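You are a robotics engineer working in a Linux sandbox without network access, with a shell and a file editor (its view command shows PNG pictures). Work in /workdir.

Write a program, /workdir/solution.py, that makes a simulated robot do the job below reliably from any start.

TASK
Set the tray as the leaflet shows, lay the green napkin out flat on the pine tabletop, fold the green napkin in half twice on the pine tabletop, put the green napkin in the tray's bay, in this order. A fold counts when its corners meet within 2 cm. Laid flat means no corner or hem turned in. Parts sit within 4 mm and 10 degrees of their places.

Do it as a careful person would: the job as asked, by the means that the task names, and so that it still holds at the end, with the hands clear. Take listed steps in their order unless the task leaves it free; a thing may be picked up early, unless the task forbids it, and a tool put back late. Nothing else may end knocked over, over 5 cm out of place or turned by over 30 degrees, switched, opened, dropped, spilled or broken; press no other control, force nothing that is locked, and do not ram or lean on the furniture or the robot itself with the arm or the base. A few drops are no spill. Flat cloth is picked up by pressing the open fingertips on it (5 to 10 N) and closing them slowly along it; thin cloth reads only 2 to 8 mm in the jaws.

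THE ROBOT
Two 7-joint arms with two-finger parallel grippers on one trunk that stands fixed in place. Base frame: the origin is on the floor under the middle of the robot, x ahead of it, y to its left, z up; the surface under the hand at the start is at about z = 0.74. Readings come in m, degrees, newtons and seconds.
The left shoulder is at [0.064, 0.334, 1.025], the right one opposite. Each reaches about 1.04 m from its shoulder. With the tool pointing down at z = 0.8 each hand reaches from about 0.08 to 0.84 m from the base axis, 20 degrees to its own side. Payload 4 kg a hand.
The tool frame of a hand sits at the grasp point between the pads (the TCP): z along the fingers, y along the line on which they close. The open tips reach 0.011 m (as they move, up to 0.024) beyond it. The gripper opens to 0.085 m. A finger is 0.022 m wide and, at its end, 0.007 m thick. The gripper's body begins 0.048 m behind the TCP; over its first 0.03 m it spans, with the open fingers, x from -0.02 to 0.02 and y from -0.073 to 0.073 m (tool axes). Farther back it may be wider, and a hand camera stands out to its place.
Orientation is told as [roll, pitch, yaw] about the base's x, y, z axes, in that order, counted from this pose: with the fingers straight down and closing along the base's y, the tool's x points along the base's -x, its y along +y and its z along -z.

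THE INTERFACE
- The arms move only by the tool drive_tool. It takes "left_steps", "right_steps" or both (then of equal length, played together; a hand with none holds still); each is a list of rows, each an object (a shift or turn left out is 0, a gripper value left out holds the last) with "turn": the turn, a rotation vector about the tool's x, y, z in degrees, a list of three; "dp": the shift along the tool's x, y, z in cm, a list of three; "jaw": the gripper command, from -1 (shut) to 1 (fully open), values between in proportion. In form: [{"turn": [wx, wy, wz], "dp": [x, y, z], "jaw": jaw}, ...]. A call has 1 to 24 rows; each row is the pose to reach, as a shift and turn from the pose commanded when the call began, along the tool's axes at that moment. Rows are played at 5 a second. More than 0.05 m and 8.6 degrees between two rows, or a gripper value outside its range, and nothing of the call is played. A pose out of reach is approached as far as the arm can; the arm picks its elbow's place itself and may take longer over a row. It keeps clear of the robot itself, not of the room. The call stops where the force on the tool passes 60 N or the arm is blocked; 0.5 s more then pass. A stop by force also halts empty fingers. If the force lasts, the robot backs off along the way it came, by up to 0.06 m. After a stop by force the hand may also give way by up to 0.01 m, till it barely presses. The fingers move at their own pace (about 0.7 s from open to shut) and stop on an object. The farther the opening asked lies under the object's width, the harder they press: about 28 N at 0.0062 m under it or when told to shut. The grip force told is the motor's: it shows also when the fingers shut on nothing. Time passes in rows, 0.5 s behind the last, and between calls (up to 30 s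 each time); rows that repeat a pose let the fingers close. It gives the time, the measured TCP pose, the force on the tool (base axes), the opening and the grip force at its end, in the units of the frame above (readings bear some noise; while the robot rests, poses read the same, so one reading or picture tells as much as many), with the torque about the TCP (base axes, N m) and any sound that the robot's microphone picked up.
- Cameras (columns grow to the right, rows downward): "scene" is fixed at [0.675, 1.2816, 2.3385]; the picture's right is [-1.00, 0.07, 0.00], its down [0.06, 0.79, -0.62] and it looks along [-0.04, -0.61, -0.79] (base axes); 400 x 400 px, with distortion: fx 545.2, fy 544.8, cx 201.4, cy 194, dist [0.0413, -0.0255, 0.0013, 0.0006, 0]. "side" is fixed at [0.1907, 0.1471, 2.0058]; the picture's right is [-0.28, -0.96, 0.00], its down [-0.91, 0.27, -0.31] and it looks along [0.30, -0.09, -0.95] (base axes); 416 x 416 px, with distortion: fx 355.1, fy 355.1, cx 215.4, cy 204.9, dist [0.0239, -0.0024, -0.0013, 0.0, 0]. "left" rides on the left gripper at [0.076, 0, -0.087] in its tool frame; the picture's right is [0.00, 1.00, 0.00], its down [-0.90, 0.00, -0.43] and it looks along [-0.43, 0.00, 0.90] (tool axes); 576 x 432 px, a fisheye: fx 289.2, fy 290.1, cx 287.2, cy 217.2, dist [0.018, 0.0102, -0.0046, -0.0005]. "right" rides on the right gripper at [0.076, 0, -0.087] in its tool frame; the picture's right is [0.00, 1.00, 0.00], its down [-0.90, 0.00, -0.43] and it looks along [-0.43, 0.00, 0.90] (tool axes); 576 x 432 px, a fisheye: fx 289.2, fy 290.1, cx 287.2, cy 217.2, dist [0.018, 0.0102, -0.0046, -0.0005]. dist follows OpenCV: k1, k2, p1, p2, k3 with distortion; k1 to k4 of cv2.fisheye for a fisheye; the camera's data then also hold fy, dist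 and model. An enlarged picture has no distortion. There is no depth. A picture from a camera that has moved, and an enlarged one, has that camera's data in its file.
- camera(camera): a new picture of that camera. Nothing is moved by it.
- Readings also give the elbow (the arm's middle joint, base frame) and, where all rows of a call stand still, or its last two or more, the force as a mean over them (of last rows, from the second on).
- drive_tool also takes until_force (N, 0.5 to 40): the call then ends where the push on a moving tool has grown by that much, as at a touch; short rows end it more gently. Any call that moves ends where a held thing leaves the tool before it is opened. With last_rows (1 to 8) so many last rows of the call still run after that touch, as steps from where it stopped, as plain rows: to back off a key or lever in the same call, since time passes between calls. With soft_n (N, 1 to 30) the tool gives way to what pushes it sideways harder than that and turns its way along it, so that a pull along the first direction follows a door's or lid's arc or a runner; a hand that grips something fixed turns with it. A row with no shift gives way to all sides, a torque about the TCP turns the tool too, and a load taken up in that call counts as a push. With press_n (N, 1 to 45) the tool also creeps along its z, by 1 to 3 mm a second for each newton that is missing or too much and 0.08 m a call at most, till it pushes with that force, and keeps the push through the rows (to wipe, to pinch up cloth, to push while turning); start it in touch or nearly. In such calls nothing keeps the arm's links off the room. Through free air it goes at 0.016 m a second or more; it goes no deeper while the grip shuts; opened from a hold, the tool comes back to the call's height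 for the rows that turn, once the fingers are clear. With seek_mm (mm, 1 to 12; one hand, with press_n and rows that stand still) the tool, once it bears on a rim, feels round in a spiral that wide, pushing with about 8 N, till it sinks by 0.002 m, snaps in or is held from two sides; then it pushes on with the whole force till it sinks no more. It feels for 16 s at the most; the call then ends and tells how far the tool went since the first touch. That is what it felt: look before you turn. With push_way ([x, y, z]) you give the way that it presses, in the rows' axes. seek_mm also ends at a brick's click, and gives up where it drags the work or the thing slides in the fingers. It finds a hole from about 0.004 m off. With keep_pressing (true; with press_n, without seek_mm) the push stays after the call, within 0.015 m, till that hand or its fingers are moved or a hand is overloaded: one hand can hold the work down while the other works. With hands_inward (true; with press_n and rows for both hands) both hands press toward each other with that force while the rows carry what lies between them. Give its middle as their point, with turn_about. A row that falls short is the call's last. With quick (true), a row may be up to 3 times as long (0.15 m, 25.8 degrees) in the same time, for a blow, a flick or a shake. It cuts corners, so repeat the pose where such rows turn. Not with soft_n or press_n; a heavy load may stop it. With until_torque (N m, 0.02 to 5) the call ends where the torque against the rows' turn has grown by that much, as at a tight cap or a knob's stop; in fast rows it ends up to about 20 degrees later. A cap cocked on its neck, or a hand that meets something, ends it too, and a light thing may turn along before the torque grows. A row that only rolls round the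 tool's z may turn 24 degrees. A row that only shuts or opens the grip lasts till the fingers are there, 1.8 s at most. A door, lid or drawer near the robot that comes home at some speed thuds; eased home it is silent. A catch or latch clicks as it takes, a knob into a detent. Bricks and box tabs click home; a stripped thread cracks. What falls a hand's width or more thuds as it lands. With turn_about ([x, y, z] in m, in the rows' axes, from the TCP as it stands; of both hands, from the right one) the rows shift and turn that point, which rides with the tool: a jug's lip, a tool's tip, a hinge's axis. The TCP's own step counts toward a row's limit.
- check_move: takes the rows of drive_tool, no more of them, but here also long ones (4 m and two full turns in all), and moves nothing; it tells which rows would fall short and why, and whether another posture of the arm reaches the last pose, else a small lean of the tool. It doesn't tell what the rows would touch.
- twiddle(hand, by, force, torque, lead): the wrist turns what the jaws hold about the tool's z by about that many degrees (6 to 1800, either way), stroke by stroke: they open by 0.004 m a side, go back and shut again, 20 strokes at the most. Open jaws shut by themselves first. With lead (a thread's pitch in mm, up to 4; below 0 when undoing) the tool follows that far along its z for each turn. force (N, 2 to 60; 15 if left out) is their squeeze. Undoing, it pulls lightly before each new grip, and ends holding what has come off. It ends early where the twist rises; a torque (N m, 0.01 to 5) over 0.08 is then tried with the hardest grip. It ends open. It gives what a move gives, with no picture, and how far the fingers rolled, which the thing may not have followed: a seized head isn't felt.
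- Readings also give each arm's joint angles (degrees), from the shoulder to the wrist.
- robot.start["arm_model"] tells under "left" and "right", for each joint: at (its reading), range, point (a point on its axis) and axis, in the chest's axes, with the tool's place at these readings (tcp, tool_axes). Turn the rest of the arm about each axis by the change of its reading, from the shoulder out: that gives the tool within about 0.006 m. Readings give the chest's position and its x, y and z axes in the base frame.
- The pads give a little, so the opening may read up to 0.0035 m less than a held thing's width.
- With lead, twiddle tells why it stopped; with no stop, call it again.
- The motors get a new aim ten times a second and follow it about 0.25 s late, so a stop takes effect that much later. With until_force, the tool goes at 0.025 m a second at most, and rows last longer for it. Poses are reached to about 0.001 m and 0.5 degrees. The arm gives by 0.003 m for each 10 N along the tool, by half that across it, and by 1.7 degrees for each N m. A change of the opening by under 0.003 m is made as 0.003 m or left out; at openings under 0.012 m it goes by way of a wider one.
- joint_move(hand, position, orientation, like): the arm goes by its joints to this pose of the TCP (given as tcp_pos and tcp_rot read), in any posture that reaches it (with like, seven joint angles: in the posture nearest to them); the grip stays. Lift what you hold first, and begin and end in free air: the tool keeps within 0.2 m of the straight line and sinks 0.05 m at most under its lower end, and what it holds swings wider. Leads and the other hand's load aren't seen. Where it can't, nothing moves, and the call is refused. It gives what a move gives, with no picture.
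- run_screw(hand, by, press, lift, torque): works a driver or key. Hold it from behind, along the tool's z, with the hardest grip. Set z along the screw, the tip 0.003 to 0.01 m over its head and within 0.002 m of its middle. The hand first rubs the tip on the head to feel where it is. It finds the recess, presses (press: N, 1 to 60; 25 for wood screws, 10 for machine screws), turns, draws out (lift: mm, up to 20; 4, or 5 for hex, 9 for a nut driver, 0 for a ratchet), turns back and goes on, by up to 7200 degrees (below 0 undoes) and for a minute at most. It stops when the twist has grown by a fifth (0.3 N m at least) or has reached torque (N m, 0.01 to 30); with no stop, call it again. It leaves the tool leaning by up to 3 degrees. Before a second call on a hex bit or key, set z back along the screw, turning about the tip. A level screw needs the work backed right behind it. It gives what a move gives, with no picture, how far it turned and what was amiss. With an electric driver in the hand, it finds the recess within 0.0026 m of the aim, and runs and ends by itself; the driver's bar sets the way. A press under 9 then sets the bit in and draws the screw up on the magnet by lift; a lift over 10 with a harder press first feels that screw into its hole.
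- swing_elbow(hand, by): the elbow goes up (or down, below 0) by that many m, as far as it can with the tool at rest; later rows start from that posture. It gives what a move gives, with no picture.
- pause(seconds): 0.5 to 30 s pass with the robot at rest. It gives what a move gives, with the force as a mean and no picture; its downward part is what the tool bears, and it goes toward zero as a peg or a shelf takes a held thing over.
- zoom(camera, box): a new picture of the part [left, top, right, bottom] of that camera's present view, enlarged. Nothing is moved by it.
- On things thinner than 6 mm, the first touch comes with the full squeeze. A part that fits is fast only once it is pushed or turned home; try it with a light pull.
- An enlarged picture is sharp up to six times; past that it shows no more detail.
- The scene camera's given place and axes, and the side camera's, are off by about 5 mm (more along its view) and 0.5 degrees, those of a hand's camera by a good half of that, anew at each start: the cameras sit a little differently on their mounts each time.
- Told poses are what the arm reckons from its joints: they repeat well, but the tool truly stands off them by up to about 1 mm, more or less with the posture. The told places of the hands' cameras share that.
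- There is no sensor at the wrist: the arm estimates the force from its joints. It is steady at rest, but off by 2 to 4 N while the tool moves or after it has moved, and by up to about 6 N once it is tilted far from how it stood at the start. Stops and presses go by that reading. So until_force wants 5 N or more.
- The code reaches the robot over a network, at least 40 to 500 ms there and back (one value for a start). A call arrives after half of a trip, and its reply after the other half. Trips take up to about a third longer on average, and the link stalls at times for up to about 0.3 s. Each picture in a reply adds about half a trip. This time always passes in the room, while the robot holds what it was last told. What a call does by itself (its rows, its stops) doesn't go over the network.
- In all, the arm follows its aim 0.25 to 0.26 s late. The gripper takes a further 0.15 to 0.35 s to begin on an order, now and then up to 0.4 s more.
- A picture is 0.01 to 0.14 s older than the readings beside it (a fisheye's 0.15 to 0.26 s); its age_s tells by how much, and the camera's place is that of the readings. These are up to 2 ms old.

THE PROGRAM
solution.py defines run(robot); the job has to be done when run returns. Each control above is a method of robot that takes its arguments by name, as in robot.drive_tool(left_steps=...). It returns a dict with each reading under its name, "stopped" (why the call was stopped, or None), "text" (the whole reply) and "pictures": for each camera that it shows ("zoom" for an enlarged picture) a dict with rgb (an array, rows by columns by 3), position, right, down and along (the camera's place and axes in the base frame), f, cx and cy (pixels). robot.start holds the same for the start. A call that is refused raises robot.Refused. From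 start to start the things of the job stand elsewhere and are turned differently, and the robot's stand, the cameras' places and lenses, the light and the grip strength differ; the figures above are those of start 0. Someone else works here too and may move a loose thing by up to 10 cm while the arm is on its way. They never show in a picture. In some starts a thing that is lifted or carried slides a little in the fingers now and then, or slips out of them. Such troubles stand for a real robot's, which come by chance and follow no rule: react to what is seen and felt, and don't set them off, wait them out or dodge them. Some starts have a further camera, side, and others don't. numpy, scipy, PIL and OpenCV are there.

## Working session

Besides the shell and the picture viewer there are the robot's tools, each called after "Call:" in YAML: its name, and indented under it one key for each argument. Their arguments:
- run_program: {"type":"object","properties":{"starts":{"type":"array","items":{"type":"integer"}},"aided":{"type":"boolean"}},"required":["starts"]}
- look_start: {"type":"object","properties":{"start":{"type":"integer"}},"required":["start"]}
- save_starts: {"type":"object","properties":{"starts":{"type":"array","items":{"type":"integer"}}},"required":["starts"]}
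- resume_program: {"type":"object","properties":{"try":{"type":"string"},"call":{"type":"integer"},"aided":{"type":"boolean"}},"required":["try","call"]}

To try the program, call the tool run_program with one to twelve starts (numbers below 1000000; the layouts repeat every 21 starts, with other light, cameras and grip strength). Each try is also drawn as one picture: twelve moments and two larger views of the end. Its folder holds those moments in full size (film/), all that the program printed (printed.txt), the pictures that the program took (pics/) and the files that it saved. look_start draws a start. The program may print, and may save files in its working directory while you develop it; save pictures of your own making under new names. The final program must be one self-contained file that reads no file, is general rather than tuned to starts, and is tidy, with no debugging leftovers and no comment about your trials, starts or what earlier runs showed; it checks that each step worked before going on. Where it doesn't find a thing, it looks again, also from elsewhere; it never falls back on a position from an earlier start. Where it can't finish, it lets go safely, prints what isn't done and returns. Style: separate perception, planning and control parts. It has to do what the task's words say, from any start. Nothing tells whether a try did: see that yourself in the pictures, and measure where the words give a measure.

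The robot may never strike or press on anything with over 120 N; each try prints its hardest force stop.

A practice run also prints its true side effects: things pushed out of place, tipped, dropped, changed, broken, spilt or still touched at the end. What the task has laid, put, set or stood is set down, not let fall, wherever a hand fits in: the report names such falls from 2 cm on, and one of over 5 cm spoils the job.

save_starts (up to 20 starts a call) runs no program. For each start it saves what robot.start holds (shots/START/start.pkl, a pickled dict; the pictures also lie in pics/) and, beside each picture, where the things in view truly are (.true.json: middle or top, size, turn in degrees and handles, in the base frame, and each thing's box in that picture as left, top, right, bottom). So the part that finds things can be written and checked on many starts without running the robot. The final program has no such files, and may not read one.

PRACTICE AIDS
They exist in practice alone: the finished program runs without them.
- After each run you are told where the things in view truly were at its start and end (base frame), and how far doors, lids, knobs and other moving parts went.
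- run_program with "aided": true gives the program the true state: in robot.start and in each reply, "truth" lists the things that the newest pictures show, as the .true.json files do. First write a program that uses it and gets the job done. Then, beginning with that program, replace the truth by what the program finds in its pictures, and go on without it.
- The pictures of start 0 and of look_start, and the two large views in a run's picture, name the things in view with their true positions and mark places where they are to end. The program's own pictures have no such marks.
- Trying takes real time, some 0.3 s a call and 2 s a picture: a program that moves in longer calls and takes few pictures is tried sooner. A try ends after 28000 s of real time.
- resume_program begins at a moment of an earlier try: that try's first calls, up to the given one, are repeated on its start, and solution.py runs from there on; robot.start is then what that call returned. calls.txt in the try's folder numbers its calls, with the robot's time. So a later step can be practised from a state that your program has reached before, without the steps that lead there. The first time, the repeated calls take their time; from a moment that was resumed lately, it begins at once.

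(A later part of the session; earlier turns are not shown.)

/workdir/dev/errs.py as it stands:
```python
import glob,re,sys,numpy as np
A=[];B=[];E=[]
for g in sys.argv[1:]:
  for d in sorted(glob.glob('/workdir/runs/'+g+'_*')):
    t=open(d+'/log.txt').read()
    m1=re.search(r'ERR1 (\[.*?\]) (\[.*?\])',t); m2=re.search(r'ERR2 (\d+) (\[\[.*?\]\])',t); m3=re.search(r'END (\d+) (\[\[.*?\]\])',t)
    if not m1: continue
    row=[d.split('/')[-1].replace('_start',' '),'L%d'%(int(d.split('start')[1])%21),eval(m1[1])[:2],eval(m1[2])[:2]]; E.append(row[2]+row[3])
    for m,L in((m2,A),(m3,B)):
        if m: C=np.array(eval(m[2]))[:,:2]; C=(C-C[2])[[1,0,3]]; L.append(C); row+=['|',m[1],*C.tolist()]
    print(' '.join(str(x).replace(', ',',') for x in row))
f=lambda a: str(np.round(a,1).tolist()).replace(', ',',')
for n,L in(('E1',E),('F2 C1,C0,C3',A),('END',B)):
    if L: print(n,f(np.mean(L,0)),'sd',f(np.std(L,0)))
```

Call:
run_program:
  starts: [2228,2231,2238,2242,2245,2247,2248,2250,2251,2255,2257,2261]
  aided: true

```text
start 2228: the program ran to its end; ended at 688 s after 383 calls; force stops 0; side effects: none; picture: runs/050_start2228/film.png
truly, at the start (base frame, m): copper cup middle [0.647, -0.184, 0.76], turned 45.0 degrees; copper cup middle [0.679, -0.368, 0.76], turned 62.0 degrees; salt shaker middle [0.57, -0.277, 0.769], turned -19.0 degrees; pepper shaker middle [0.683, -0.275, 0.769], turned 87.0 degrees; mini white pumpkin middle [0.494, -0.308, 0.76], turned -145.0 degrees; mini orange pumpkin middle [0.513, -0.183, 0.761], turned -105.0 degrees; thanks card middle [0.868, -0.248, 0.776], turned -101.0 degrees; votive candle middle [0.728, -0.221, 0.774], turned -90.0 degrees; votive candle middle [0.491, -0.39, 0.774],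 turned -114.0 degrees; green napkin middle [0.645, 0.318, 0.74], its own corners [[0.477, 0.512, 0.741], [0.455, 0.16, 0.741], [0.805, 0.132, 0.741], [0.827, 0.484, 0.741]], 100% lying open; pine tabletop top [0.74, 0.15, 0.74], turned -90.0 degrees; tray's bay top [0.584, -0.02, 0.748], turned -90.0 degrees; guest tray middle [0.645, -0.02, 0.753], turned -90.0 degrees
truly, at the end (base frame, m): copper cup middle [0.784, 0.053, 0.776], turned 24.0 degrees; copper cup middle [0.782, -0.094, 0.776], turned 61.0 degrees; salt shaker middle [0.725, 0.061, 0.785], turned -26.0 degrees; pepper shaker middle [0.725, -0.1, 0.785], turned 86.0 degrees; mini white pumpkin middle [0.725, 0.007, 0.776], turned -90.0 degrees; mini orange pumpkin middle [0.725, -0.048, 0.777], turned -89.0 degrees; thanks card middle [0.788, -0.02, 0.786], turned -90.0 degrees; votive candle middle [0.783, -0.094, 0.794], turned -90.0 degrees; votive candle middle [0.784, 0.053, 0.794], turned -34.0 degrees; green napkin middle [0.584, -0.025, 0.752], its own corners [[0.494, 0.055, 0.752], [0.505, 0.052, 0.75], [0.498, 0.057, 0.75], [0.501, 0.043, 0.753]], 27% lying open; pine tabletop top [0.74, 0.15, 0.74], turned -90.0 degrees; tray's bay top [0.584, -0.02, 0.748], turned -90.0 degrees; guest tray middle [0.645, -0.02, 0.753], turned -90.0 degrees; card block middle [0.868, -0.248, 0.748], turned -101.0 degrees; tray leaflet middle [0.949, 0.1, 0.873], turned -90.0 degrees

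start 2231: the program ran to its end; ended at 775 s after 330 calls; force stops 0; side effects: none; picture: runs/050_start2231/film.png
truly, at the start (base frame, m): copper cup middle [0.712, -0.355, 0.76], turned -81.0 degrees; copper cup middle [0.793, -0.421, 0.76], turned 95.0 degrees; salt shaker middle [0.677, -0.426, 0.769], turned -126.0 degrees; pepper shaker middle [0.543, -0.456, 0.769], turned -40.0 degrees; mini white pumpkin middle [0.515, -0.228, 0.76], turned 24.0 degrees; mini orange pumpkin middle [0.641, -0.225, 0.761], turned -86.0 degrees; thanks card middle [0.873, -0.305, 0.776], turned -56.0 degrees; votive candle middle [0.583, -0.39, 0.774], turned -141.0 degrees; votive candle middle [0.726, -0.225, 0.774], turned -30.0 degrees; green napkin middle [0.58, 0.286, 0.739], its own corners [[0.398, 0.392, 0.675], [0.472, 0.062, 0.741], [0.802, 0.182, 0.741], [0.675, 0.512, 0.741]], 100% lying open; pine tabletop top [0.74, 0.1, 0.74], turned -90.0 degrees; tray's bay top [0.584, -0.07, 0.748], turned -90.0 degrees; guest tray middle [0.645, -0.07, 0.753], turned -90.0 degrees
truly, at the end (base frame, m): copper cup middle [0.784, 0.004, 0.776], turned -81.0 degrees; copper cup middle [0.782, -0.144, 0.776], turned 95.0 degrees; salt shaker middle [0.725, 0.01, 0.785], turned -135.0 degrees; pepper shaker middle [0.725, -0.15, 0.785], turned -41.0 degrees; mini white pumpkin middle [0.725, -0.043, 0.776], turned -89.0 degrees; mini orange pumpkin middle [0.724, -0.098, 0.777], turned -90.0 degrees; thanks card middle [0.787, -0.069, 0.786], turned -90.0 degrees; votive candle middle [0.783, 0.004, 0.794], turned -141.0 degrees; votive candle middle [0.782, -0.143, 0.794], turned -30.0 degrees; green napkin middle [0.588, -0.075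, 0.756], its own corners [[0.5, 0.0, 0.752], [0.505, -0.011, 0.75], [0.498, 0.0, 0.751], [0.505, -0.015, 0.752]], 25% lying open; pine tabletop top [0.74, 0.1, 0.74], turned -90.0 degrees; tray's bay top [0.584, -0.07, 0.748], turned -90.0 degrees; guest tray middle [0.645, -0.07, 0.753], turned -90.0 degrees; tray leaflet middle [0.949, 0.05, 0.873], turned -90.0 degrees; card block middle [0.873, -0.305, 0.748], turned -56.0 degrees

start 2238: the program ran to its end; ended at 687 s after 342 calls; force stops 0; side effects: none; picture: runs/050_start2238/film.png
truly, at the start (base frame, m): copper cup middle [0.52, -0.454, 0.76], turned -143.0 degrees; copper cup middle [0.72, -0.371, 0.76], turned -10.0 degrees; salt shaker middle [0.535, -0.534, 0.769], turned 126.0 degrees; pepper shaker middle [0.333, -0.546, 0.769], turned -28.0 degrees; mini white pumpkin middle [0.335, -0.467, 0.76], turned 98.0 degrees; mini orange pumpkin middle [0.428, -0.431, 0.761], turned -106.0 degrees; thanks card middle [0.657, -0.466, 0.776], turned -90.0 degrees; votive candle middle [0.443, -0.577, 0.774], turned 81.0 degrees; votive candle middle [0.351, -0.399, 0.774], turned 75.0 degrees; green napkin middle [0.473, 0.181, 0.74], its own corners [[0.312, 0.381, 0.741], [0.277, 0.03, 0.741], [0.625, -0.012, 0.741], [0.661, 0.339, 0.741]], 100% lying open; pine tabletop top [0.59, -0.05, 0.74], turned -90.0 degrees; tray's bay top [0.434, -0.22, 0.748], turned -90.0 degrees; guest tray middle [0.495, -0.22, 0.753], turned -90.0 degrees; card block middle [0.657, -0.466, 0.748], turned -90.0 degrees
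truly, at the end (base frame, m): copper cup middle [0.633, -0.146, 0.776], turned -143.0 degrees; copper cup middle [0.633, -0.293, 0.776], turned -9.0 degrees; salt shaker middle [0.575, -0.14, 0.785], turned 127.0 degrees; pepper shaker middle [0.575, -0.3, 0.785], turned -28.0 degrees; mini white pumpkin middle [0.576, -0.193, 0.776], turned -91.0 degrees; mini orange pumpkin middle [0.575, -0.248, 0.777], turned -90.0 degrees; thanks card middle [0.637, -0.22, 0.786], turned -90.0 degrees; votive candle middle [0.633, -0.293, 0.794], turned 81.0 degrees; votive candle middle [0.634, -0.146, 0.794], turned 75.0 degrees; green napkin middle [0.437, -0.217, 0.752], its own corners [[0.348, -0.147, 0.752], [0.355, -0.146, 0.75], [0.343, -0.146, 0.749], [0.35, -0.152, 0.753]], 27% lying open; pine tabletop top [0.59, -0.05, 0.74], turned -90.0 degrees; tray's bay top [0.434, -0.22, 0.748], turned -90.0 degrees; guest tray middle [0.495, -0.22, 0.753], turned -90.0 degrees; tray leaflet middle [0.799, -0.1, 0.873], turned -90.0 degrees

start 2242: the program ran to its end; ended at 685 s after 345 calls; force stops 0; side effects: none; picture: runs/050_start2242/film.png
truly, at the start (base frame, m): copper cup middle [0.711, -0.301, 0.76], turned -128.0 degrees; copper cup middle [0.346, -0.412, 0.76], turned -74.0 degrees; salt shaker middle [0.569, -0.274, 0.769], turned 119.0 degrees; pepper shaker middle [0.33, -0.316, 0.769], turned 64.0 degrees; mini white pumpkin middle [0.612, -0.423, 0.76], turned -25.0 degrees; mini orange pumpkin middle [0.409, -0.23, 0.761], turned -112.0 degrees; thanks card middle [0.646, -0.284, 0.776], turned -90.0 degrees; votive candle middle [0.466, -0.306, 0.774], turned 120.0 degrees; votive candle middle [0.453, -0.43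, 0.774], turned 77.0 degrees; green napkin middle [0.483, 0.231, 0.741], its own corners [[0.341, 0.444, 0.741], [0.275, 0.097, 0.741], [0.617, 0.045, 0.77], [0.684, 0.372, 0.741]], 100% lying open; pine tabletop top [0.59, 0.1, 0.74], turned -90.0 degrees; tray's bay top [0.434, -0.07, 0.748], turned -90.0 degrees; guest tray middle [0.495, -0.07, 0.753], turned -90.0 degrees; tray leaflet middle [0.799, 0.05, 0.873], turned -90.0 degrees; card block middle [0.646, -0.284, 0.748], turned -90.0 degrees
truly, at the end (base frame, m): copper cup middle [0.633, -0.143, 0.776], turned -133.0 degrees; copper cup middle [0.634, 0.004, 0.776], turned -74.0 degrees; salt shaker middle [0.575, 0.01, 0.785], turned 120.0 degrees; pepper shaker middle [0.575, -0.152, 0.785], turned 64.0 degrees; mini white pumpkin middle [0.575, -0.044, 0.776], turned -91.0 degrees; mini orange pumpkin middle [0.575, -0.098, 0.777], turned -90.0 degrees; thanks card middle [0.637, -0.07, 0.786], turned -91.0 degrees; votive candle middle [0.633, -0.143, 0.794], turned 119.0 degrees; votive candle middle [0.634, 0.003, 0.794], turned 77.0 degrees; green napkin middle [0.443, -0.065, 0.756], its own corners [[0.353, 0.002, 0.751], [0.357, 0.003, 0.75], [0.35, 0.004, 0.749], [0.357, -0.005, 0.752]], 26% lying open; pine tabletop top [0.59, 0.1, 0.74], turned -90.0 degrees; tray's bay top [0.434, -0.07, 0.748], turned -90.0 degrees; guest tray middle [0.495, -0.07, 0.753], turned -90.0 degrees; card block middle [0.645, -0.284, 0.748], turned -90.0 degrees; tray leaflet middle [0.799, 0.05, 0.873], turned -90.0 degrees

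start 2245: the program ran to its end; ended at 242 s after 122 calls; force stops 0; side effects: none; picture: runs/050_start2245/film.png
truly, at the start (base frame, m): copper cup middle [0.791, -0.226, 0.76], turned 154.0 degrees; copper cup middle [0.557, -0.357, 0.76], turned -96.0 degrees; salt shaker middle [0.382, -0.438, 0.769], turned -52.0 degrees; pepper shaker middle [0.405, -0.257, 0.769], turned 165.0 degrees; mini white pumpkin middle [0.456, -0.379, 0.76], turned -69.0 degrees; mini orange pumpkin middle [0.474, -0.301, 0.761], turned -79.0 degrees; thanks card middle [0.688, -0.255, 0.776], turned -51.0 degrees; votive candle middle [0.389, -0.314, 0.774], turned -90.0 degrees; votive candle middle [0.75, -0.395, 0.774], turned -143.0 degrees; green napkin middle [0.547, 0.24, 0.741], its own corners [[0.432, 0.469, 0.741], [0.324, 0.133, 0.741], [0.654, 0.045, 0.777], [0.764, 0.355, 0.741]], 100% lying open; pine tabletop top [0.64, 0.1, 0.74], turned -90.0 degrees; tray's bay top [0.484, -0.07, 0.748], turned -90.0 degrees; guest tray middle [0.545, -0.07, 0.753], turned -90.0 degrees; card block middle [0.688, -0.255, 0.748], turned -51.0 degrees; tray leaflet middle [0.842, 0.037, 0.873], turned -91.0 degrees
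truly, at the end (base frame, m): copper cup middle [0.683, -0.144, 0.776], turned -176.0 degrees; copper cup middle [0.682, 0.004, 0.776], turned -97.0 degrees; salt shaker middle [0.382, -0.438, 0.769], turned -52.0 degrees; pepper shaker middle [0.405, -0.257, 0.769], turned 165.0 degrees; mini white pumpkin middle [0.456, -0.379, 0.76], turned -69.0 degrees; mini orange pumpkin middle [0.474, -0.301, 0.761], turned -79.0 degrees; thanks card middle [0.688, -0.255, 0.776], turned -51.0 degrees; votive candle middle [0.682, 0.005, 0.794], turned -140.0 degrees; votive candle middle [0.797, -0.266, 0.758], turned 180.0 degrees; green napkin middle [0.547, 0.24, 0.741], its own corners [[0.432, 0.469, 0.741], [0.324, 0.133, 0.741], [0.654, 0.045, 0.777], [0.764, 0.355, 0.741]], 100% lying open; pine tabletop top [0.64, 0.1, 0.74], turned -90.0 degrees; tray's bay top [0.484, -0.07, 0.748], turned -90.0 degrees; card block middle [0.688, -0.255, 0.748], turned -51.0 degrees; guest tray middle [0.545, -0.07, 0.753], turned -90.0 degrees; tray leaflet middle [0.842, 0.037, 0.873], turned -91.0 degrees

start 2247: the program ran to its end; ended at 661 s after 334 calls; force stops 0; side effects: none; picture: runs/050_start2247/film.png
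truly, at the start (base frame, m): copper cup middle [0.554, -0.364, 0.76], turned -65.0 degrees; copper cup middle [0.787, -0.336, 0.76], turned 67.0 degrees; salt shaker middle [0.378, -0.365, 0.769], turned -26.0 degrees; pepper shaker middle [0.375, -0.511, 0.769], turned -60.0 degrees; mini white pumpkin middle [0.466, -0.447, 0.76], turned -93.0 degrees; mini orange pumpkin middle [0.437, -0.367, 0.761], turned -81.0 degrees; thanks card middle [0.695, -0.387, 0.776], turned -85.0 degrees; votive candle middle [0.483, -0.529, 0.774], turned 29.0 degrees; votive candle middle [0.536, -0.445, 0.774], turned 42.0 degrees; green napkin middle [0.523, 0.171, 0.74], its own corners [[0.335, 0.346, 0.741], [0.351, -0.007, 0.741], [0.702, 0.003, 0.741], [0.686, 0.355, 0.741]], 100% lying open; pine tabletop top [0.64, 0.0, 0.74], turned -90.0 degrees; tray's bay top [0.484, -0.17, 0.748], turned -90.0 degrees; guest tray middle [0.545, -0.17, 0.753], turned -90.0 degrees; tray leaflet middle [0.849, -0.05, 0.873], turned -90.0 degrees; card block middle [0.695, -0.387, 0.748], turned -85.0 degrees
truly, at the end (base frame, m): copper cup middle [0.683, -0.096, 0.776], turned -75.0 degrees; copper cup middle [0.683, -0.244, 0.776], turned 67.0 degrees; salt shaker middle [0.626, -0.09, 0.785], turned -25.0 degrees; pepper shaker middle [0.625, -0.251, 0.785], turned -60.0 degrees; mini white pumpkin middle [0.625, -0.144, 0.776], turned -89.0 degrees; mini orange pumpkin middle [0.626, -0.197, 0.777], turned -90.0 degrees; thanks card middle [0.687, -0.17, 0.786], turned -90.0 degrees; votive candle middle [0.683, -0.097, 0.794], turned 28.0 degrees; votive candle middle [0.684, -0.244, 0.794], turned 42.0 degrees; green napkin middle [0.482, -0.178, 0.751], its own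 corners [[0.396, -0.095, 0.752], [0.396, -0.106, 0.75], [0.399, -0.093, 0.749], [0.397, -0.113, 0.753]], 27% lying open; pine tabletop top [0.64, 0.0, 0.74], turned -90.0 degrees; tray's bay top [0.484, -0.17, 0.748], turned -90.0 degrees; guest tray middle [0.545, -0.17, 0.753], turned -90.0 degrees; tray leaflet middle [0.849, -0.05, 0.873], turned -90.0 degrees; card block middle [0.695, -0.387, 0.748], turned -85.0 degrees

start 2248: the program ran to its end; ended at 715 s after 356 calls; force stops 0; side effects: none; picture: runs/050_start2248/film.png
truly, at the start (base frame, m): copper cup middle [0.538, -0.326, 0.76], turned -163.0 degrees; copper cup middle [0.67, -0.309, 0.76], turned -92.0 degrees; salt shaker middle [0.78, -0.417, 0.769], turned 62.0 degrees; pepper shaker middle [0.64, -0.226, 0.769], turned -43.0 degrees; mini white pumpkin middle [0.563, -0.245, 0.76], turned 74.0 degrees; mini orange pumpkin middle [0.453, -0.255, 0.761], turned -104.0 degrees; thanks card middle [0.784, -0.289, 0.776], turned -87.0 degrees; votive candle middle [0.454, -0.333, 0.774], turned 83.0 degrees; votive candle middle [0.469, -0.428, 0.774], turned 79.0 degrees; green napkin middle [0.61, 0.215, 0.741], its own corners [[0.467, 0.428, 0.741], [0.403, 0.08, 0.741], [0.747, 0.048, 0.781], [0.81, 0.354, 0.744]], 100% lying open; pine tabletop top [0.69, 0.1, 0.74], turned -90.0 degrees; tray's bay top [0.534, -0.07, 0.748], turned -90.0 degrees; guest tray middle [0.595, -0.07, 0.753], turned -90.0 degrees; card block middle [0.784, -0.289, 0.748], turned -87.0 degrees
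truly, at the end (base frame, m): copper cup middle [0.733, 0.004, 0.776], turned -172.0 degrees; copper cup middle [0.734, -0.144, 0.776], turned -91.0 degrees; salt shaker middle [0.674, 0.01, 0.785], turned 64.0 degrees; pepper shaker middle [0.676, -0.151, 0.785], turned -44.0 degrees; mini white pumpkin middle [0.675, -0.045, 0.776], turned -90.0 degrees; mini orange pumpkin middle [0.675, -0.098, 0.777], turned -90.0 degrees; thanks card middle [0.737, -0.07, 0.786], turned -89.0 degrees; votive candle middle [0.733, 0.004, 0.794], turned 55.0 degrees; votive candle middle [0.734, -0.143, 0.794], turned 69.0 degrees; green napkin middle [0.53, -0.083, 0.752], its own corners [[0.442, -0.001, 0.752], [0.449, -0.008, 0.75], [0.444, 0.002, 0.75], [0.446, -0.012, 0.753]], 27% lying open; pine tabletop top [0.69, 0.1, 0.74], turned -90.0 degrees; tray's bay top [0.534, -0.07, 0.748], turned -90.0 degrees; guest tray middle [0.595, -0.07, 0.753], turned -90.0 degrees; card block middle [0.784, -0.288, 0.748], turned -87.0 degrees; tray leaflet middle [0.895, 0.105, 0.873], turned -90.0 degrees

start 2250: the program ran to its end; ended at 746 s after 329 calls; force stops 0; side effects: none; picture: runs/050_start2250/film.png
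truly, at the start (base frame, m): copper cup middle [0.64, -0.374, 0.76], turned 73.0 degrees; copper cup middle [0.725, -0.388, 0.76], turned -166.0 degrees; salt shaker middle [0.552, -0.313, 0.769], turned 109.0 degrees; pepper shaker middle [0.511, -0.373, 0.769], turned -161.0 degrees; mini white pumpkin middle [0.642, -0.237, 0.76], turned 88.0 degrees; mini orange pumpkin middle [0.547, -0.222, 0.761], turned -93.0 degrees; thanks card middle [0.737, -0.262, 0.776], turned -110.0 degrees; votive candle middle [0.476, -0.278, 0.774], turned -119.0 degrees; votive candle middle [0.967, -0.247, 0.774], turned -9.0 degrees; green napkin middle [0.589, 0.268, 0.74], its own corners [[0.392, 0.416, 0.713], [0.443, 0.069, 0.741], [0.789, 0.125, 0.741], [0.726, 0.473, 0.741]], 100% lying open; pine tabletop top [0.74, 0.1, 0.74], turned -90.0 degrees; tray's bay top [0.584, -0.07, 0.748], turned -90.0 degrees; guest tray middle [0.645, -0.07, 0.753], turned -90.0 degrees; card block middle [0.737, -0.262, 0.748], turned -110.0 degrees
truly, at the end (base frame, m): copper cup middle [0.784, 0.004, 0.776], turned 73.0 degrees; copper cup middle [0.783, -0.145, 0.776], turned -167.0 degrees; salt shaker middle [0.726, 0.011, 0.785], turned 99.0 degrees; pepper shaker middle [0.725, -0.151, 0.785], turned -162.0 degrees; mini white pumpkin middle [0.726, -0.043, 0.776], turned -89.0 degrees; mini orange pumpkin middle [0.724, -0.098, 0.777], turned -89.0 degrees; thanks card middle [0.787, -0.07, 0.786], turned -90.0 degrees; votive candle middle [0.784, 0.004, 0.794], turned -146.0 degrees; votive candle middle [0.783, -0.145, 0.794], turned -18.0 degrees; green napkin middle [0.587, -0.077, 0.752], its own corners [[0.511, 0.006, 0.75], [0.511, -0.007, 0.75], [0.493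, 0.004, 0.751], [0.508, -0.012, 0.753]], 28% lying open; pine tabletop top [0.74, 0.1, 0.74], turned -90.0 degrees; tray's bay top [0.584, -0.07, 0.748], turned -90.0 degrees; guest tray middle [0.645, -0.07, 0.753], turned -90.0 degrees; card block middle [0.737, -0.262, 0.748], turned -110.0 degrees; tray leaflet middle [0.943, 0.053, 0.873], turned -89.0 degrees

start 2251: the program ran to its end; ended at 645 s after 319 calls; force stops 0; side effects: none; picture: runs/050_start2251/film.png
truly, at the start (base frame, m): copper cup middle [0.613, -0.301, 0.76], turned -59.0 degrees; copper cup middle [0.857, -0.32, 0.76], turned -33.0 degrees; salt shaker middle [0.444, -0.464, 0.769], turned 171.0 degrees; pepper shaker middle [0.366, -0.33, 0.769], turned 50.0 degrees; mini white pumpkin middle [0.547, -0.476, 0.76], turned -44.0 degrees; mini orange pumpkin middle [0.486, -0.309, 0.761], turned -113.0 degrees; thanks card middle [0.756, -0.336, 0.776], turned -69.0 degrees; votive candle middle [0.707, -0.45, 0.774], turned -124.0 degrees; votive candle middle [0.622, -0.435, 0.774], turned -94.0 degrees; green napkin middle [0.51, 0.252, 0.74], its own corners [[0.333, 0.439, 0.741], [0.328, 0.085, 0.741], [0.678, 0.073, 0.741], [0.684, 0.426, 0.741]], 100% lying open; pine tabletop top [0.64, 0.05, 0.74], turned -90.0 degrees; tray's bay top [0.484, -0.12, 0.748], turned -90.0 degrees; card block middle [0.756, -0.336, 0.748], turned -69.0 degrees; guest tray middle [0.545, -0.12, 0.753], turned -90.0 degrees
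truly, at the end (base frame, m): copper cup middle [0.683, -0.047, 0.776], turned -54.0 degrees; copper cup middle [0.684, -0.195, 0.776], turned -38.0 degrees; salt shaker middle [0.625, -0.04, 0.785], turned 173.0 degrees; pepper shaker middle [0.625, -0.2, 0.785], turned 50.0 degrees; mini white pumpkin middle [0.626, -0.093, 0.776], turned -85.0 degrees; mini orange pumpkin middle [0.625, -0.148, 0.777], turned -90.0 degrees; thanks card middle [0.687, -0.12, 0.786], turned -90.0 degrees; votive candle middle [0.684, -0.194, 0.794], turned -122.0 degrees; votive candle middle [0.683, -0.047, 0.794], turned -94.0 degrees; green napkin middle [0.489, -0.116, 0.754], its own corners [[0.399, -0.043, 0.752], [0.401, -0.051, 0.751], [0.397, -0.043, 0.751], [0.408, -0.048, 0.753]], 26% lying open; pine tabletop top [0.64, 0.05, 0.74], turned -90.0 degrees; tray's bay top [0.484, -0.12, 0.748], turned -90.0 degrees; guest tray middle [0.545, -0.12, 0.753], turned -90.0 degrees; tray leaflet middle [0.841, 0.002, 0.873], turned -91.0 degrees; card block middle [0.756, -0.336, 0.748], turned -69.0 degrees

start 2255: the program ran to its end; ended at 649 s after 328 calls; force stops 0; side effects: none; picture: runs/050_start2255/film.png
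truly, at the start (base frame, m): copper cup middle [0.455, -0.464, 0.76], turned 3.0 degrees; copper cup middle [0.443, -0.585, 0.76], turned 118.0 degrees; salt shaker middle [0.392, -0.513, 0.769], turned -170.0 degrees; pepper shaker middle [0.395, -0.379, 0.769], turned 76.0 degrees; mini white pumpkin middle [0.674, -0.585, 0.76], turned -112.0 degrees; mini orange pumpkin middle [0.477, -0.396, 0.761], turned -92.0 degrees; thanks card middle [0.758, -0.47, 0.776], turned -112.0 degrees; votive candle middle [0.84, -0.533, 0.774], turned 131.0 degrees; votive candle middle [0.58, -0.418, 0.774], turned -136.0 degrees; green napkin middle [0.551, 0.112, 0.74], its own corners [[0.465, 0.354, 0.741], [0.347, 0.034, 0.695], [0.631, -0.105, 0.763], [0.778, 0.198, 0.741]], 100% lying open; pine tabletop top [0.69, -0.05, 0.74], turned -90.0 degrees; tray's bay top [0.534, -0.22, 0.748], turned -90.0 degrees; card block middle [0.758, -0.47, 0.748], turned -112.0 degrees; guest tray middle [0.595, -0.22, 0.753], turned -90.0 degrees
truly, at the end (base frame, m): copper cup middle [0.733, -0.295, 0.776], turned 3.0 degrees; copper cup middle [0.733, -0.147, 0.776], turned 119.0 degrees; salt shaker middle [0.676, -0.14, 0.785], turned -170.0 degrees; pepper shaker middle [0.675, -0.301, 0.785], turned 76.0 degrees; mini white pumpkin middle [0.675, -0.193, 0.776], turned -90.0 degrees; mini orange pumpkin middle [0.675, -0.248, 0.777], turned -89.0 degrees; thanks card middle [0.737, -0.221, 0.786], turned -90.0 degrees; votive candle middle [0.733, -0.295, 0.794], turned 131.0 degrees; votive candle middle [0.734, -0.147, 0.794], turned -136.0 degrees; green napkin middle [0.543, -0.221, 0.754], its own corners [[0.454, -0.148, 0.752], [0.469, -0.142, 0.751], [0.448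, -0.143, 0.752], [0.468, -0.149, 0.756]], 27% lying open; pine tabletop top [0.69, -0.05, 0.74], turned -90.0 degrees; tray's bay top [0.534, -0.22, 0.748], turned -90.0 degrees; guest tray middle [0.595, -0.22, 0.753], turned -90.0 degrees; tray leaflet middle [0.893, -0.151, 0.873], turned -90.0 degrees

start 2257: the program ran to its end; ended at 303 s after 170 calls; force stops 0; side effects: none; picture: runs/050_start2257/film.png
truly, at the start (base frame, m): copper cup middle [0.397, -0.332, 0.76], turned 167.0 degrees; copper cup middle [0.792, -0.293, 0.76], turned 160.0 degrees; salt shaker middle [0.331, -0.376, 0.769], turned 50.0 degrees; pepper shaker middle [0.354, -0.221, 0.769], turned -115.0 degrees; mini white pumpkin middle [0.669, -0.36, 0.76], turned -26.0 degrees; mini orange pumpkin middle [0.487, -0.212, 0.761], turned -82.0 degrees; thanks card middle [0.692, -0.256, 0.776], turned -82.0 degrees; votive candle middle [0.567, -0.215, 0.774], turned -94.0 degrees; votive candle middle [0.424, -0.267, 0.774], turned -180.0 degrees; green napkin middle [0.455, 0.392, 0.74], its own corners [[0.33, 0.617, 0.741], [0.246, 0.276, 0.719], [0.573, 0.177, 0.741], [0.667, 0.518, 0.741]], 100% lying open; pine tabletop top [0.59, 0.15, 0.74], turned -90.0 degrees; tray's bay top [0.434, -0.02, 0.748], turned -90.0 degrees; guest tray middle [0.495, -0.02, 0.753], turned -90.0 degrees; card block middle [0.692, -0.256, 0.748], turned -82.0 degrees; tray leaflet middle [0.793, 0.101, 0.873], turned -91.0 degrees
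truly, at the end (base frame, m): copper cup middle [0.632, 0.053, 0.776], turned 167.0 degrees; copper cup middle [0.633, -0.094, 0.776], turned 160.0 degrees; salt shaker middle [0.331, -0.376, 0.769], turned 50.0 degrees; pepper shaker middle [0.354, -0.221, 0.769], turned -115.0 degrees; mini white pumpkin middle [0.669, -0.36, 0.76], turned -26.0 degrees; mini orange pumpkin middle [0.487, -0.212, 0.761], turned -82.0 degrees; thanks card middle [0.463, -0.019, 0.749], turned -92.0 degrees; votive candle middle [0.633, -0.094, 0.794], turned -93.0 degrees; votive candle middle [0.632, 0.053, 0.794], turned -179.0 degrees; green napkin middle [0.455, 0.392, 0.74], its own corners [[0.33, 0.617, 0.741], [0.246, 0.276, 0.719], [0.573, 0.177, 0.741], [0.667, 0.518, 0.741]], 100% lying open; pine tabletop top [0.59, 0.15, 0.74], turned -90.0 degrees; tray's bay top [0.434, -0.02, 0.748], turned -90.0 degrees; guest tray middle [0.495, -0.02, 0.753], turned -90.0 degrees; tray leaflet middle [0.793, 0.101, 0.873], turned -91.0 degrees; card block middle [0.693, -0.256, 0.748], turned -82.0 degrees

start 2261: the program ran to its end; ended at 672 s after 328 calls; force stops 0; side effects: none; picture: runs/050_start2261/film.png
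truly, at the start (base frame, m): copper cup middle [0.823, -0.339, 0.76], turned 17.0 degrees; copper cup middle [0.668, -0.323, 0.76], turned -154.0 degrees; salt shaker middle [0.458, -0.374, 0.769], turned 165.0 degrees; pepper shaker middle [0.538, -0.406, 0.769], turned 18.0 degrees; mini white pumpkin middle [0.583, -0.314, 0.76], turned -145.0 degrees; mini orange pumpkin middle [0.517, -0.301, 0.761], turned -81.0 degrees; thanks card middle [0.749, -0.302, 0.776], turned -96.0 degrees; votive candle middle [0.462, -0.507, 0.774], turned 23.0 degrees; votive candle middle [0.672, -0.415, 0.774], turned 179.0 degrees; green napkin middle [0.616, 0.219, 0.74], its own corners [[0.488, 0.442, 0.741], [0.399, 0.1, 0.741], [0.737, 0.006, 0.741], [0.826, 0.347, 0.741]], 100% lying open; pine tabletop top [0.69, 0.05, 0.74], turned -90.0 degrees; tray's bay top [0.534, -0.12, 0.748], turned -90.0 degrees; card block middle [0.749, -0.302, 0.748], turned -96.0 degrees; guest tray middle [0.595, -0.12, 0.753], turned -90.0 degrees
truly, at the end (base frame, m): copper cup middle [0.733, -0.194, 0.776], turned 15.0 degrees; copper cup middle [0.734, -0.047, 0.776], turned -154.0 degrees; salt shaker middle [0.676, -0.04, 0.785], turned -174.0 degrees; pepper shaker middle [0.676, -0.201, 0.785], turned 18.0 degrees; mini white pumpkin middle [0.675, -0.093, 0.776], turned -88.0 degrees; mini orange pumpkin middle [0.674, -0.148, 0.777], turned -90.0 degrees; thanks card middle [0.737, -0.12, 0.786], turned -90.0 degrees; votive candle middle [0.734, -0.048, 0.794], turned 22.0 degrees; votive candle middle [0.733, -0.193, 0.794], turned 179.0 degrees; green napkin middle [0.542, -0.115, 0.754], its own corners [[0.449, -0.046, 0.753], [0.455, -0.053, 0.751], [0.447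, -0.047, 0.75], [0.452, -0.056, 0.753]], 26% lying open; pine tabletop top [0.69, 0.05, 0.74], turned -90.0 degrees; tray's bay top [0.534, -0.12, 0.748], turned -90.0 degrees; guest tray middle [0.595, -0.12, 0.753], turned -90.0 degrees; card block middle [0.749, -0.302, 0.748], turned -96.0 degrees; tray leaflet middle [0.893, -0.025, 0.873], turned -91.0 degrees
```

```bash
cd /workdir; python dev/errs.py 050; ls runs | tail -14; wc -l src/*
```

```text
050 2228 L2 [-1,-4] [6,-8] | 14 [-8,-6] [-1,6] [-8,-3] | 15 [7,-5] [-4,-2] [3,-14]
050 2231 L5 [-1,-1] [4,-13] | 16 [-15,-4] [-4,1] [-14,-2] | 17 [7,-10] [2,0] [7,-14]
050 2238 L12 [1,2] [8,-6] | 11 [-7,-8] [-6,2] [-6,-2] | 12 [12,0] [5,-1] [7,-6]
050 2242 L16 [-4,6] [5,-3] | 9 [-4,-6] [-5,3] [-7,-2] | 12 [7,-1] [3,-2] [7,-9]
050 2247 L0 [1,-6] [-5,-14] | 15 [-14,4] [-3,3] [-14,2] | 20 [-3,-13] [-3,-2] [-2,-20]
050 2248 L1 [-4,-3] [5,-8] | 13 [-9,-3] [-1,7] [-12,-1] | 14 [5,-10] [-2,-3] [2,-14]
050 2250 L3 [1,-2] [4,-18] | 20 [-17,-4] [-4,-2] [-16,-3] | 22 [18,-11] [18,2] [15,-16]
050 2251 L4 [0,0] [3,-6] | 10 [-10,-1] [-2,2] [-7,-6] | 12 [4,-8] [2,0] [11,-5]
050 2255 L8 [-11,2] [15,-2] | 18 [-3,-15] [-7,2] [-7,-15] | 21 [21,1] [6,-6] [20,-7]
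050 2261 L14 [1,-3] [5,-10] | 14 [-11,-5] [0,4] [-6,-3] | 11 [8,-6] [2,1] [5,-9]
E1 [-1.7,-0.9,5.0,-8.8] sd [3.6,3.3,4.6,4.8]
F2 C1,C0,C3 [[-9.8,-4.8],[-3.3,2.8],[-9.7,-3.5]] sd [[4.4,4.6],[2.2,2.4],[3.7,4.3]]
END [[8.6,-6.3],[2.9,-1.3],[7.5,-11.4]] sd [[6.6,4.7],[5.9,2.1],[6.1,4.7]]
049_start2245
049_start2246
050_start2228
050_start2231
050_start2238
050_start2242
050_start2245
050_start2247
050_start2248
050_start2250
050_start2251
050_start2255
050_start2257
050_start2261
   196 src/p0_head.py
   170 src/p1_camera.py
    79 src/p2_tray.py
   254 src/p3_parts.py
    83 src/p4_napkin.py
   113 src/q1_poses.py
   233 src/q2_grasps.py
   119 src/q3_folds.py
   118 src/r1_arms.py
   146 src/r2_bench.py
   230 src/r3_tray.py
   220 src/r4_napkin.py
    28 src/r9_run.py
  1989 total
```

```bash
cd /workdir; for s in 2245 2257; do echo == $s; tail -40 runs/050_start$s/printed.txt | cut -c1-220; done
```

```text
== 2245
== 2257
```

```bash
cd /workdir; for s in 2245 2257; do echo == $s; ls runs/050_start$s; wc -l runs/050_start$s/log.txt; tail -30 runs/050_start$s/log.txt | cut -c1-260; done
```

```text
== 2245
calls.txt
film
film.png
log.txt
pics
printed.txt
rec.pk
solution.py
state_104.pk
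state_114.pk
state_118.pk
state_22.pk
state_45.pk
state_66.pk
state_86.pk
9 runs/050_start2245/log.txt
start 2245 tray [544, -68] 0.1 leaf [196, -110] edges [-226, -430] [0, 3, 0, -1, -4, -5] [-2, 0, -6, -2, -3, -2]
E108 E55 coppcup k7 search3 coppc8,votic10,thanc10,coppc8,oranp7,salts8,pepps7,votic10,whitp9 look 1.0 [-1, 0, 0] g20/-10/0  gap 0.0459  h24/41/50 T [-2.6, -3.3] 0.0 aim [-0.2, 0.1] 0.0 0.63 [-3, 0, 0] z-0.0 T [1.6, 2.0] -0.2 seen 1.0 [0, -1] 0 set [-1, 1, 0] 
coppcup k14 look 0.93 [-1, 0, 0] E29 g-130/10/30  gap 0.0448  h24/44/50 T [2.3, 1.6] 0.1 aim [0.2, 0.1] 0.0 0.94 [1, 3, 0] z-0.4 T [-2.1, -2.4] -0.1 seen 1.0 [0, 0] 0 set [-1, 0, 0] OK t138 n66
votican k18 look 1.0 [0, 1, 0] g80/-10/-50  gap 0.0356  h24/60/81 T [-1.1, 0.0] -0.0 aim [-0.9, 0.1] 0.0 0.99 [-2, 0, 1] z0.2 T [0.9, 0.5] 0.3 seen 0.88 [-1, 0] 0 set [-1, 0, 0] OK t179 n86
  stop 97 carry votican stopped in row 8 (right hand): the held thing left the tool; the comma
votican k22 look 1.0 [-2, 1, 0] g0/-10/0  gap 0.0359  h24/43/81 LOST at [251, -214, 24] gap 0.0248 [([139, 75, 54], 0), ([253, -236, 38], 20)] T [0.6, -0.2] -0.1 seen 0.32 [-1, 2] 0 set [0, -148, 0] FAIL t209 n104
votican k26 search3 thanc10,votic8,oranp6,salts10,pepps10,whitp9 look 0.89 LYING az90 t89 [0, -2, 0, 'tilt', 90] FETCH TROUBLE the hand has no room to take the votive candle votican k30 look 0.88 LYING az90 t89 [1, -3, 0, 'tilt', 90] FETCH TROUBLE the hand has
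PRINT Stopped because the hand has no room to take the votive candle. Not done: setting the tray, laying the napkin flat, the first fold, the second fold, putting the napkin in the bay.
end t 241.8 cpu 36 elbow y -0.425
== 2257
calls.txt
film
film.png
log.txt
pics
printed.txt
rec.pk
solution.py
state_106.pk
state_146.pk
state_154.pk
state_162.pk
state_23.pk
state_48.pk
state_66.pk
state_89.pk
9 runs/050_start2257/log.txt
start 2257 tray [493, -19] -0.1 leaf [199, -88] edges [-227, -431] [-2, 3, -3, -2, 7, 3] [0, 3, -4, 0, 4, -2]
E342 E55 coppcup k7 search3 coppc8,whitp9,thanc10,oranp7,votic10,votic10,coppc10,salts9,pepps9 look 1.0 [-1, 0, 0] g30/0/0  gap 0.0448  h24/45/86 T [-3.2, -1.8] 0.1 aim [-0.3, 1.1] 0.0 0.61 [-3, 0, -1] z-0.3 T [2.8, 1.1] -0.0 seen 1.0 [-1, -1] 0 set [-1, 1, 0]
coppcup k14 look 0.96 [-3, -1, 0] g0/-10/0  gap 0.0452  h24/40/50 T [-1.6, -0.4] -0.5 aim [-0.7, -0.1] 0.0 0.77 [-4, -1, 1] z0.1 T [1.4, -0.6] 0.2 seen 1.0 [-1, 0] 0 set [-1, 0, 0] OK t132 n66
votican k18 look 1.0 [-2, 0, 0] g0/0/0  gap 0.0359  h24/51/81 T [-0.0, -2.2] -0.4 aim [-0.2, -0.1] 0.0 1.0 [-3, 0, 0] z35.6 z35.7 T [-2.5, 0.8] 0.7 aim [-0.1, -0.1] 0.0 1.0 [-3, -1, 0] z-0.0 T [3.2, 2.2] -0.1 seen 1.0 [-2, -1] 0 set [-1, 0, 0] OK t172 n89
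votican k23 look 1.0 [-2, 0, 0] g0/0/0  gap 0.0355  h24/57/81 T [-1.1, 0.7] 0.2 aim [-0.5, -0.2] 0.0 1.0 [-4, -1, 0] z0.0 T [0.4, -1.4] 0.1 seen 0.77 [0, 1] 0 set [-2, -1, 0] OK t200 n106
thancar k27 look 1.0 [-2, 0, 0, 0] g8/0/-8  gap 0.058  h40/46/51 T [0.1, 2.3] 0.2 aim [-0.2, -0.3] 0.7 0.99 [-4, -1, -1, 1] z8.7 z9.2 T [-2.4, -3.6] -1.6 aim [0.6, 0.5] -0.6 1.0 [-3, -1, 0, 1] z9.9 z9.8 z10.2 z9.6 z9.9 z9.8 z10.1 h50/41/50 LOST at [-63, 0, 32]
thancar k33 look 0.81 LYING az0 t89 [-4, -4, 28, 2, 'tilt', 90] g0/22/0 top0.0 FETCH TROUBLE the hand has no room to take the thanks card thancar k35 look 0.83 LYING az0 t89 [-3, -1, 28, 2, 'tilt', 90] g0/30/0 top0.0 FETCH TROUBLE the hand has no room to take 
PRINT Stopped because the hand has no room to take the thanks card. Not done: setting the tray, laying the napkin flat, the first fold, the second fold, putting the napkin in the bay.
end t 303.1 cpu 42 elbow y -0.402
```

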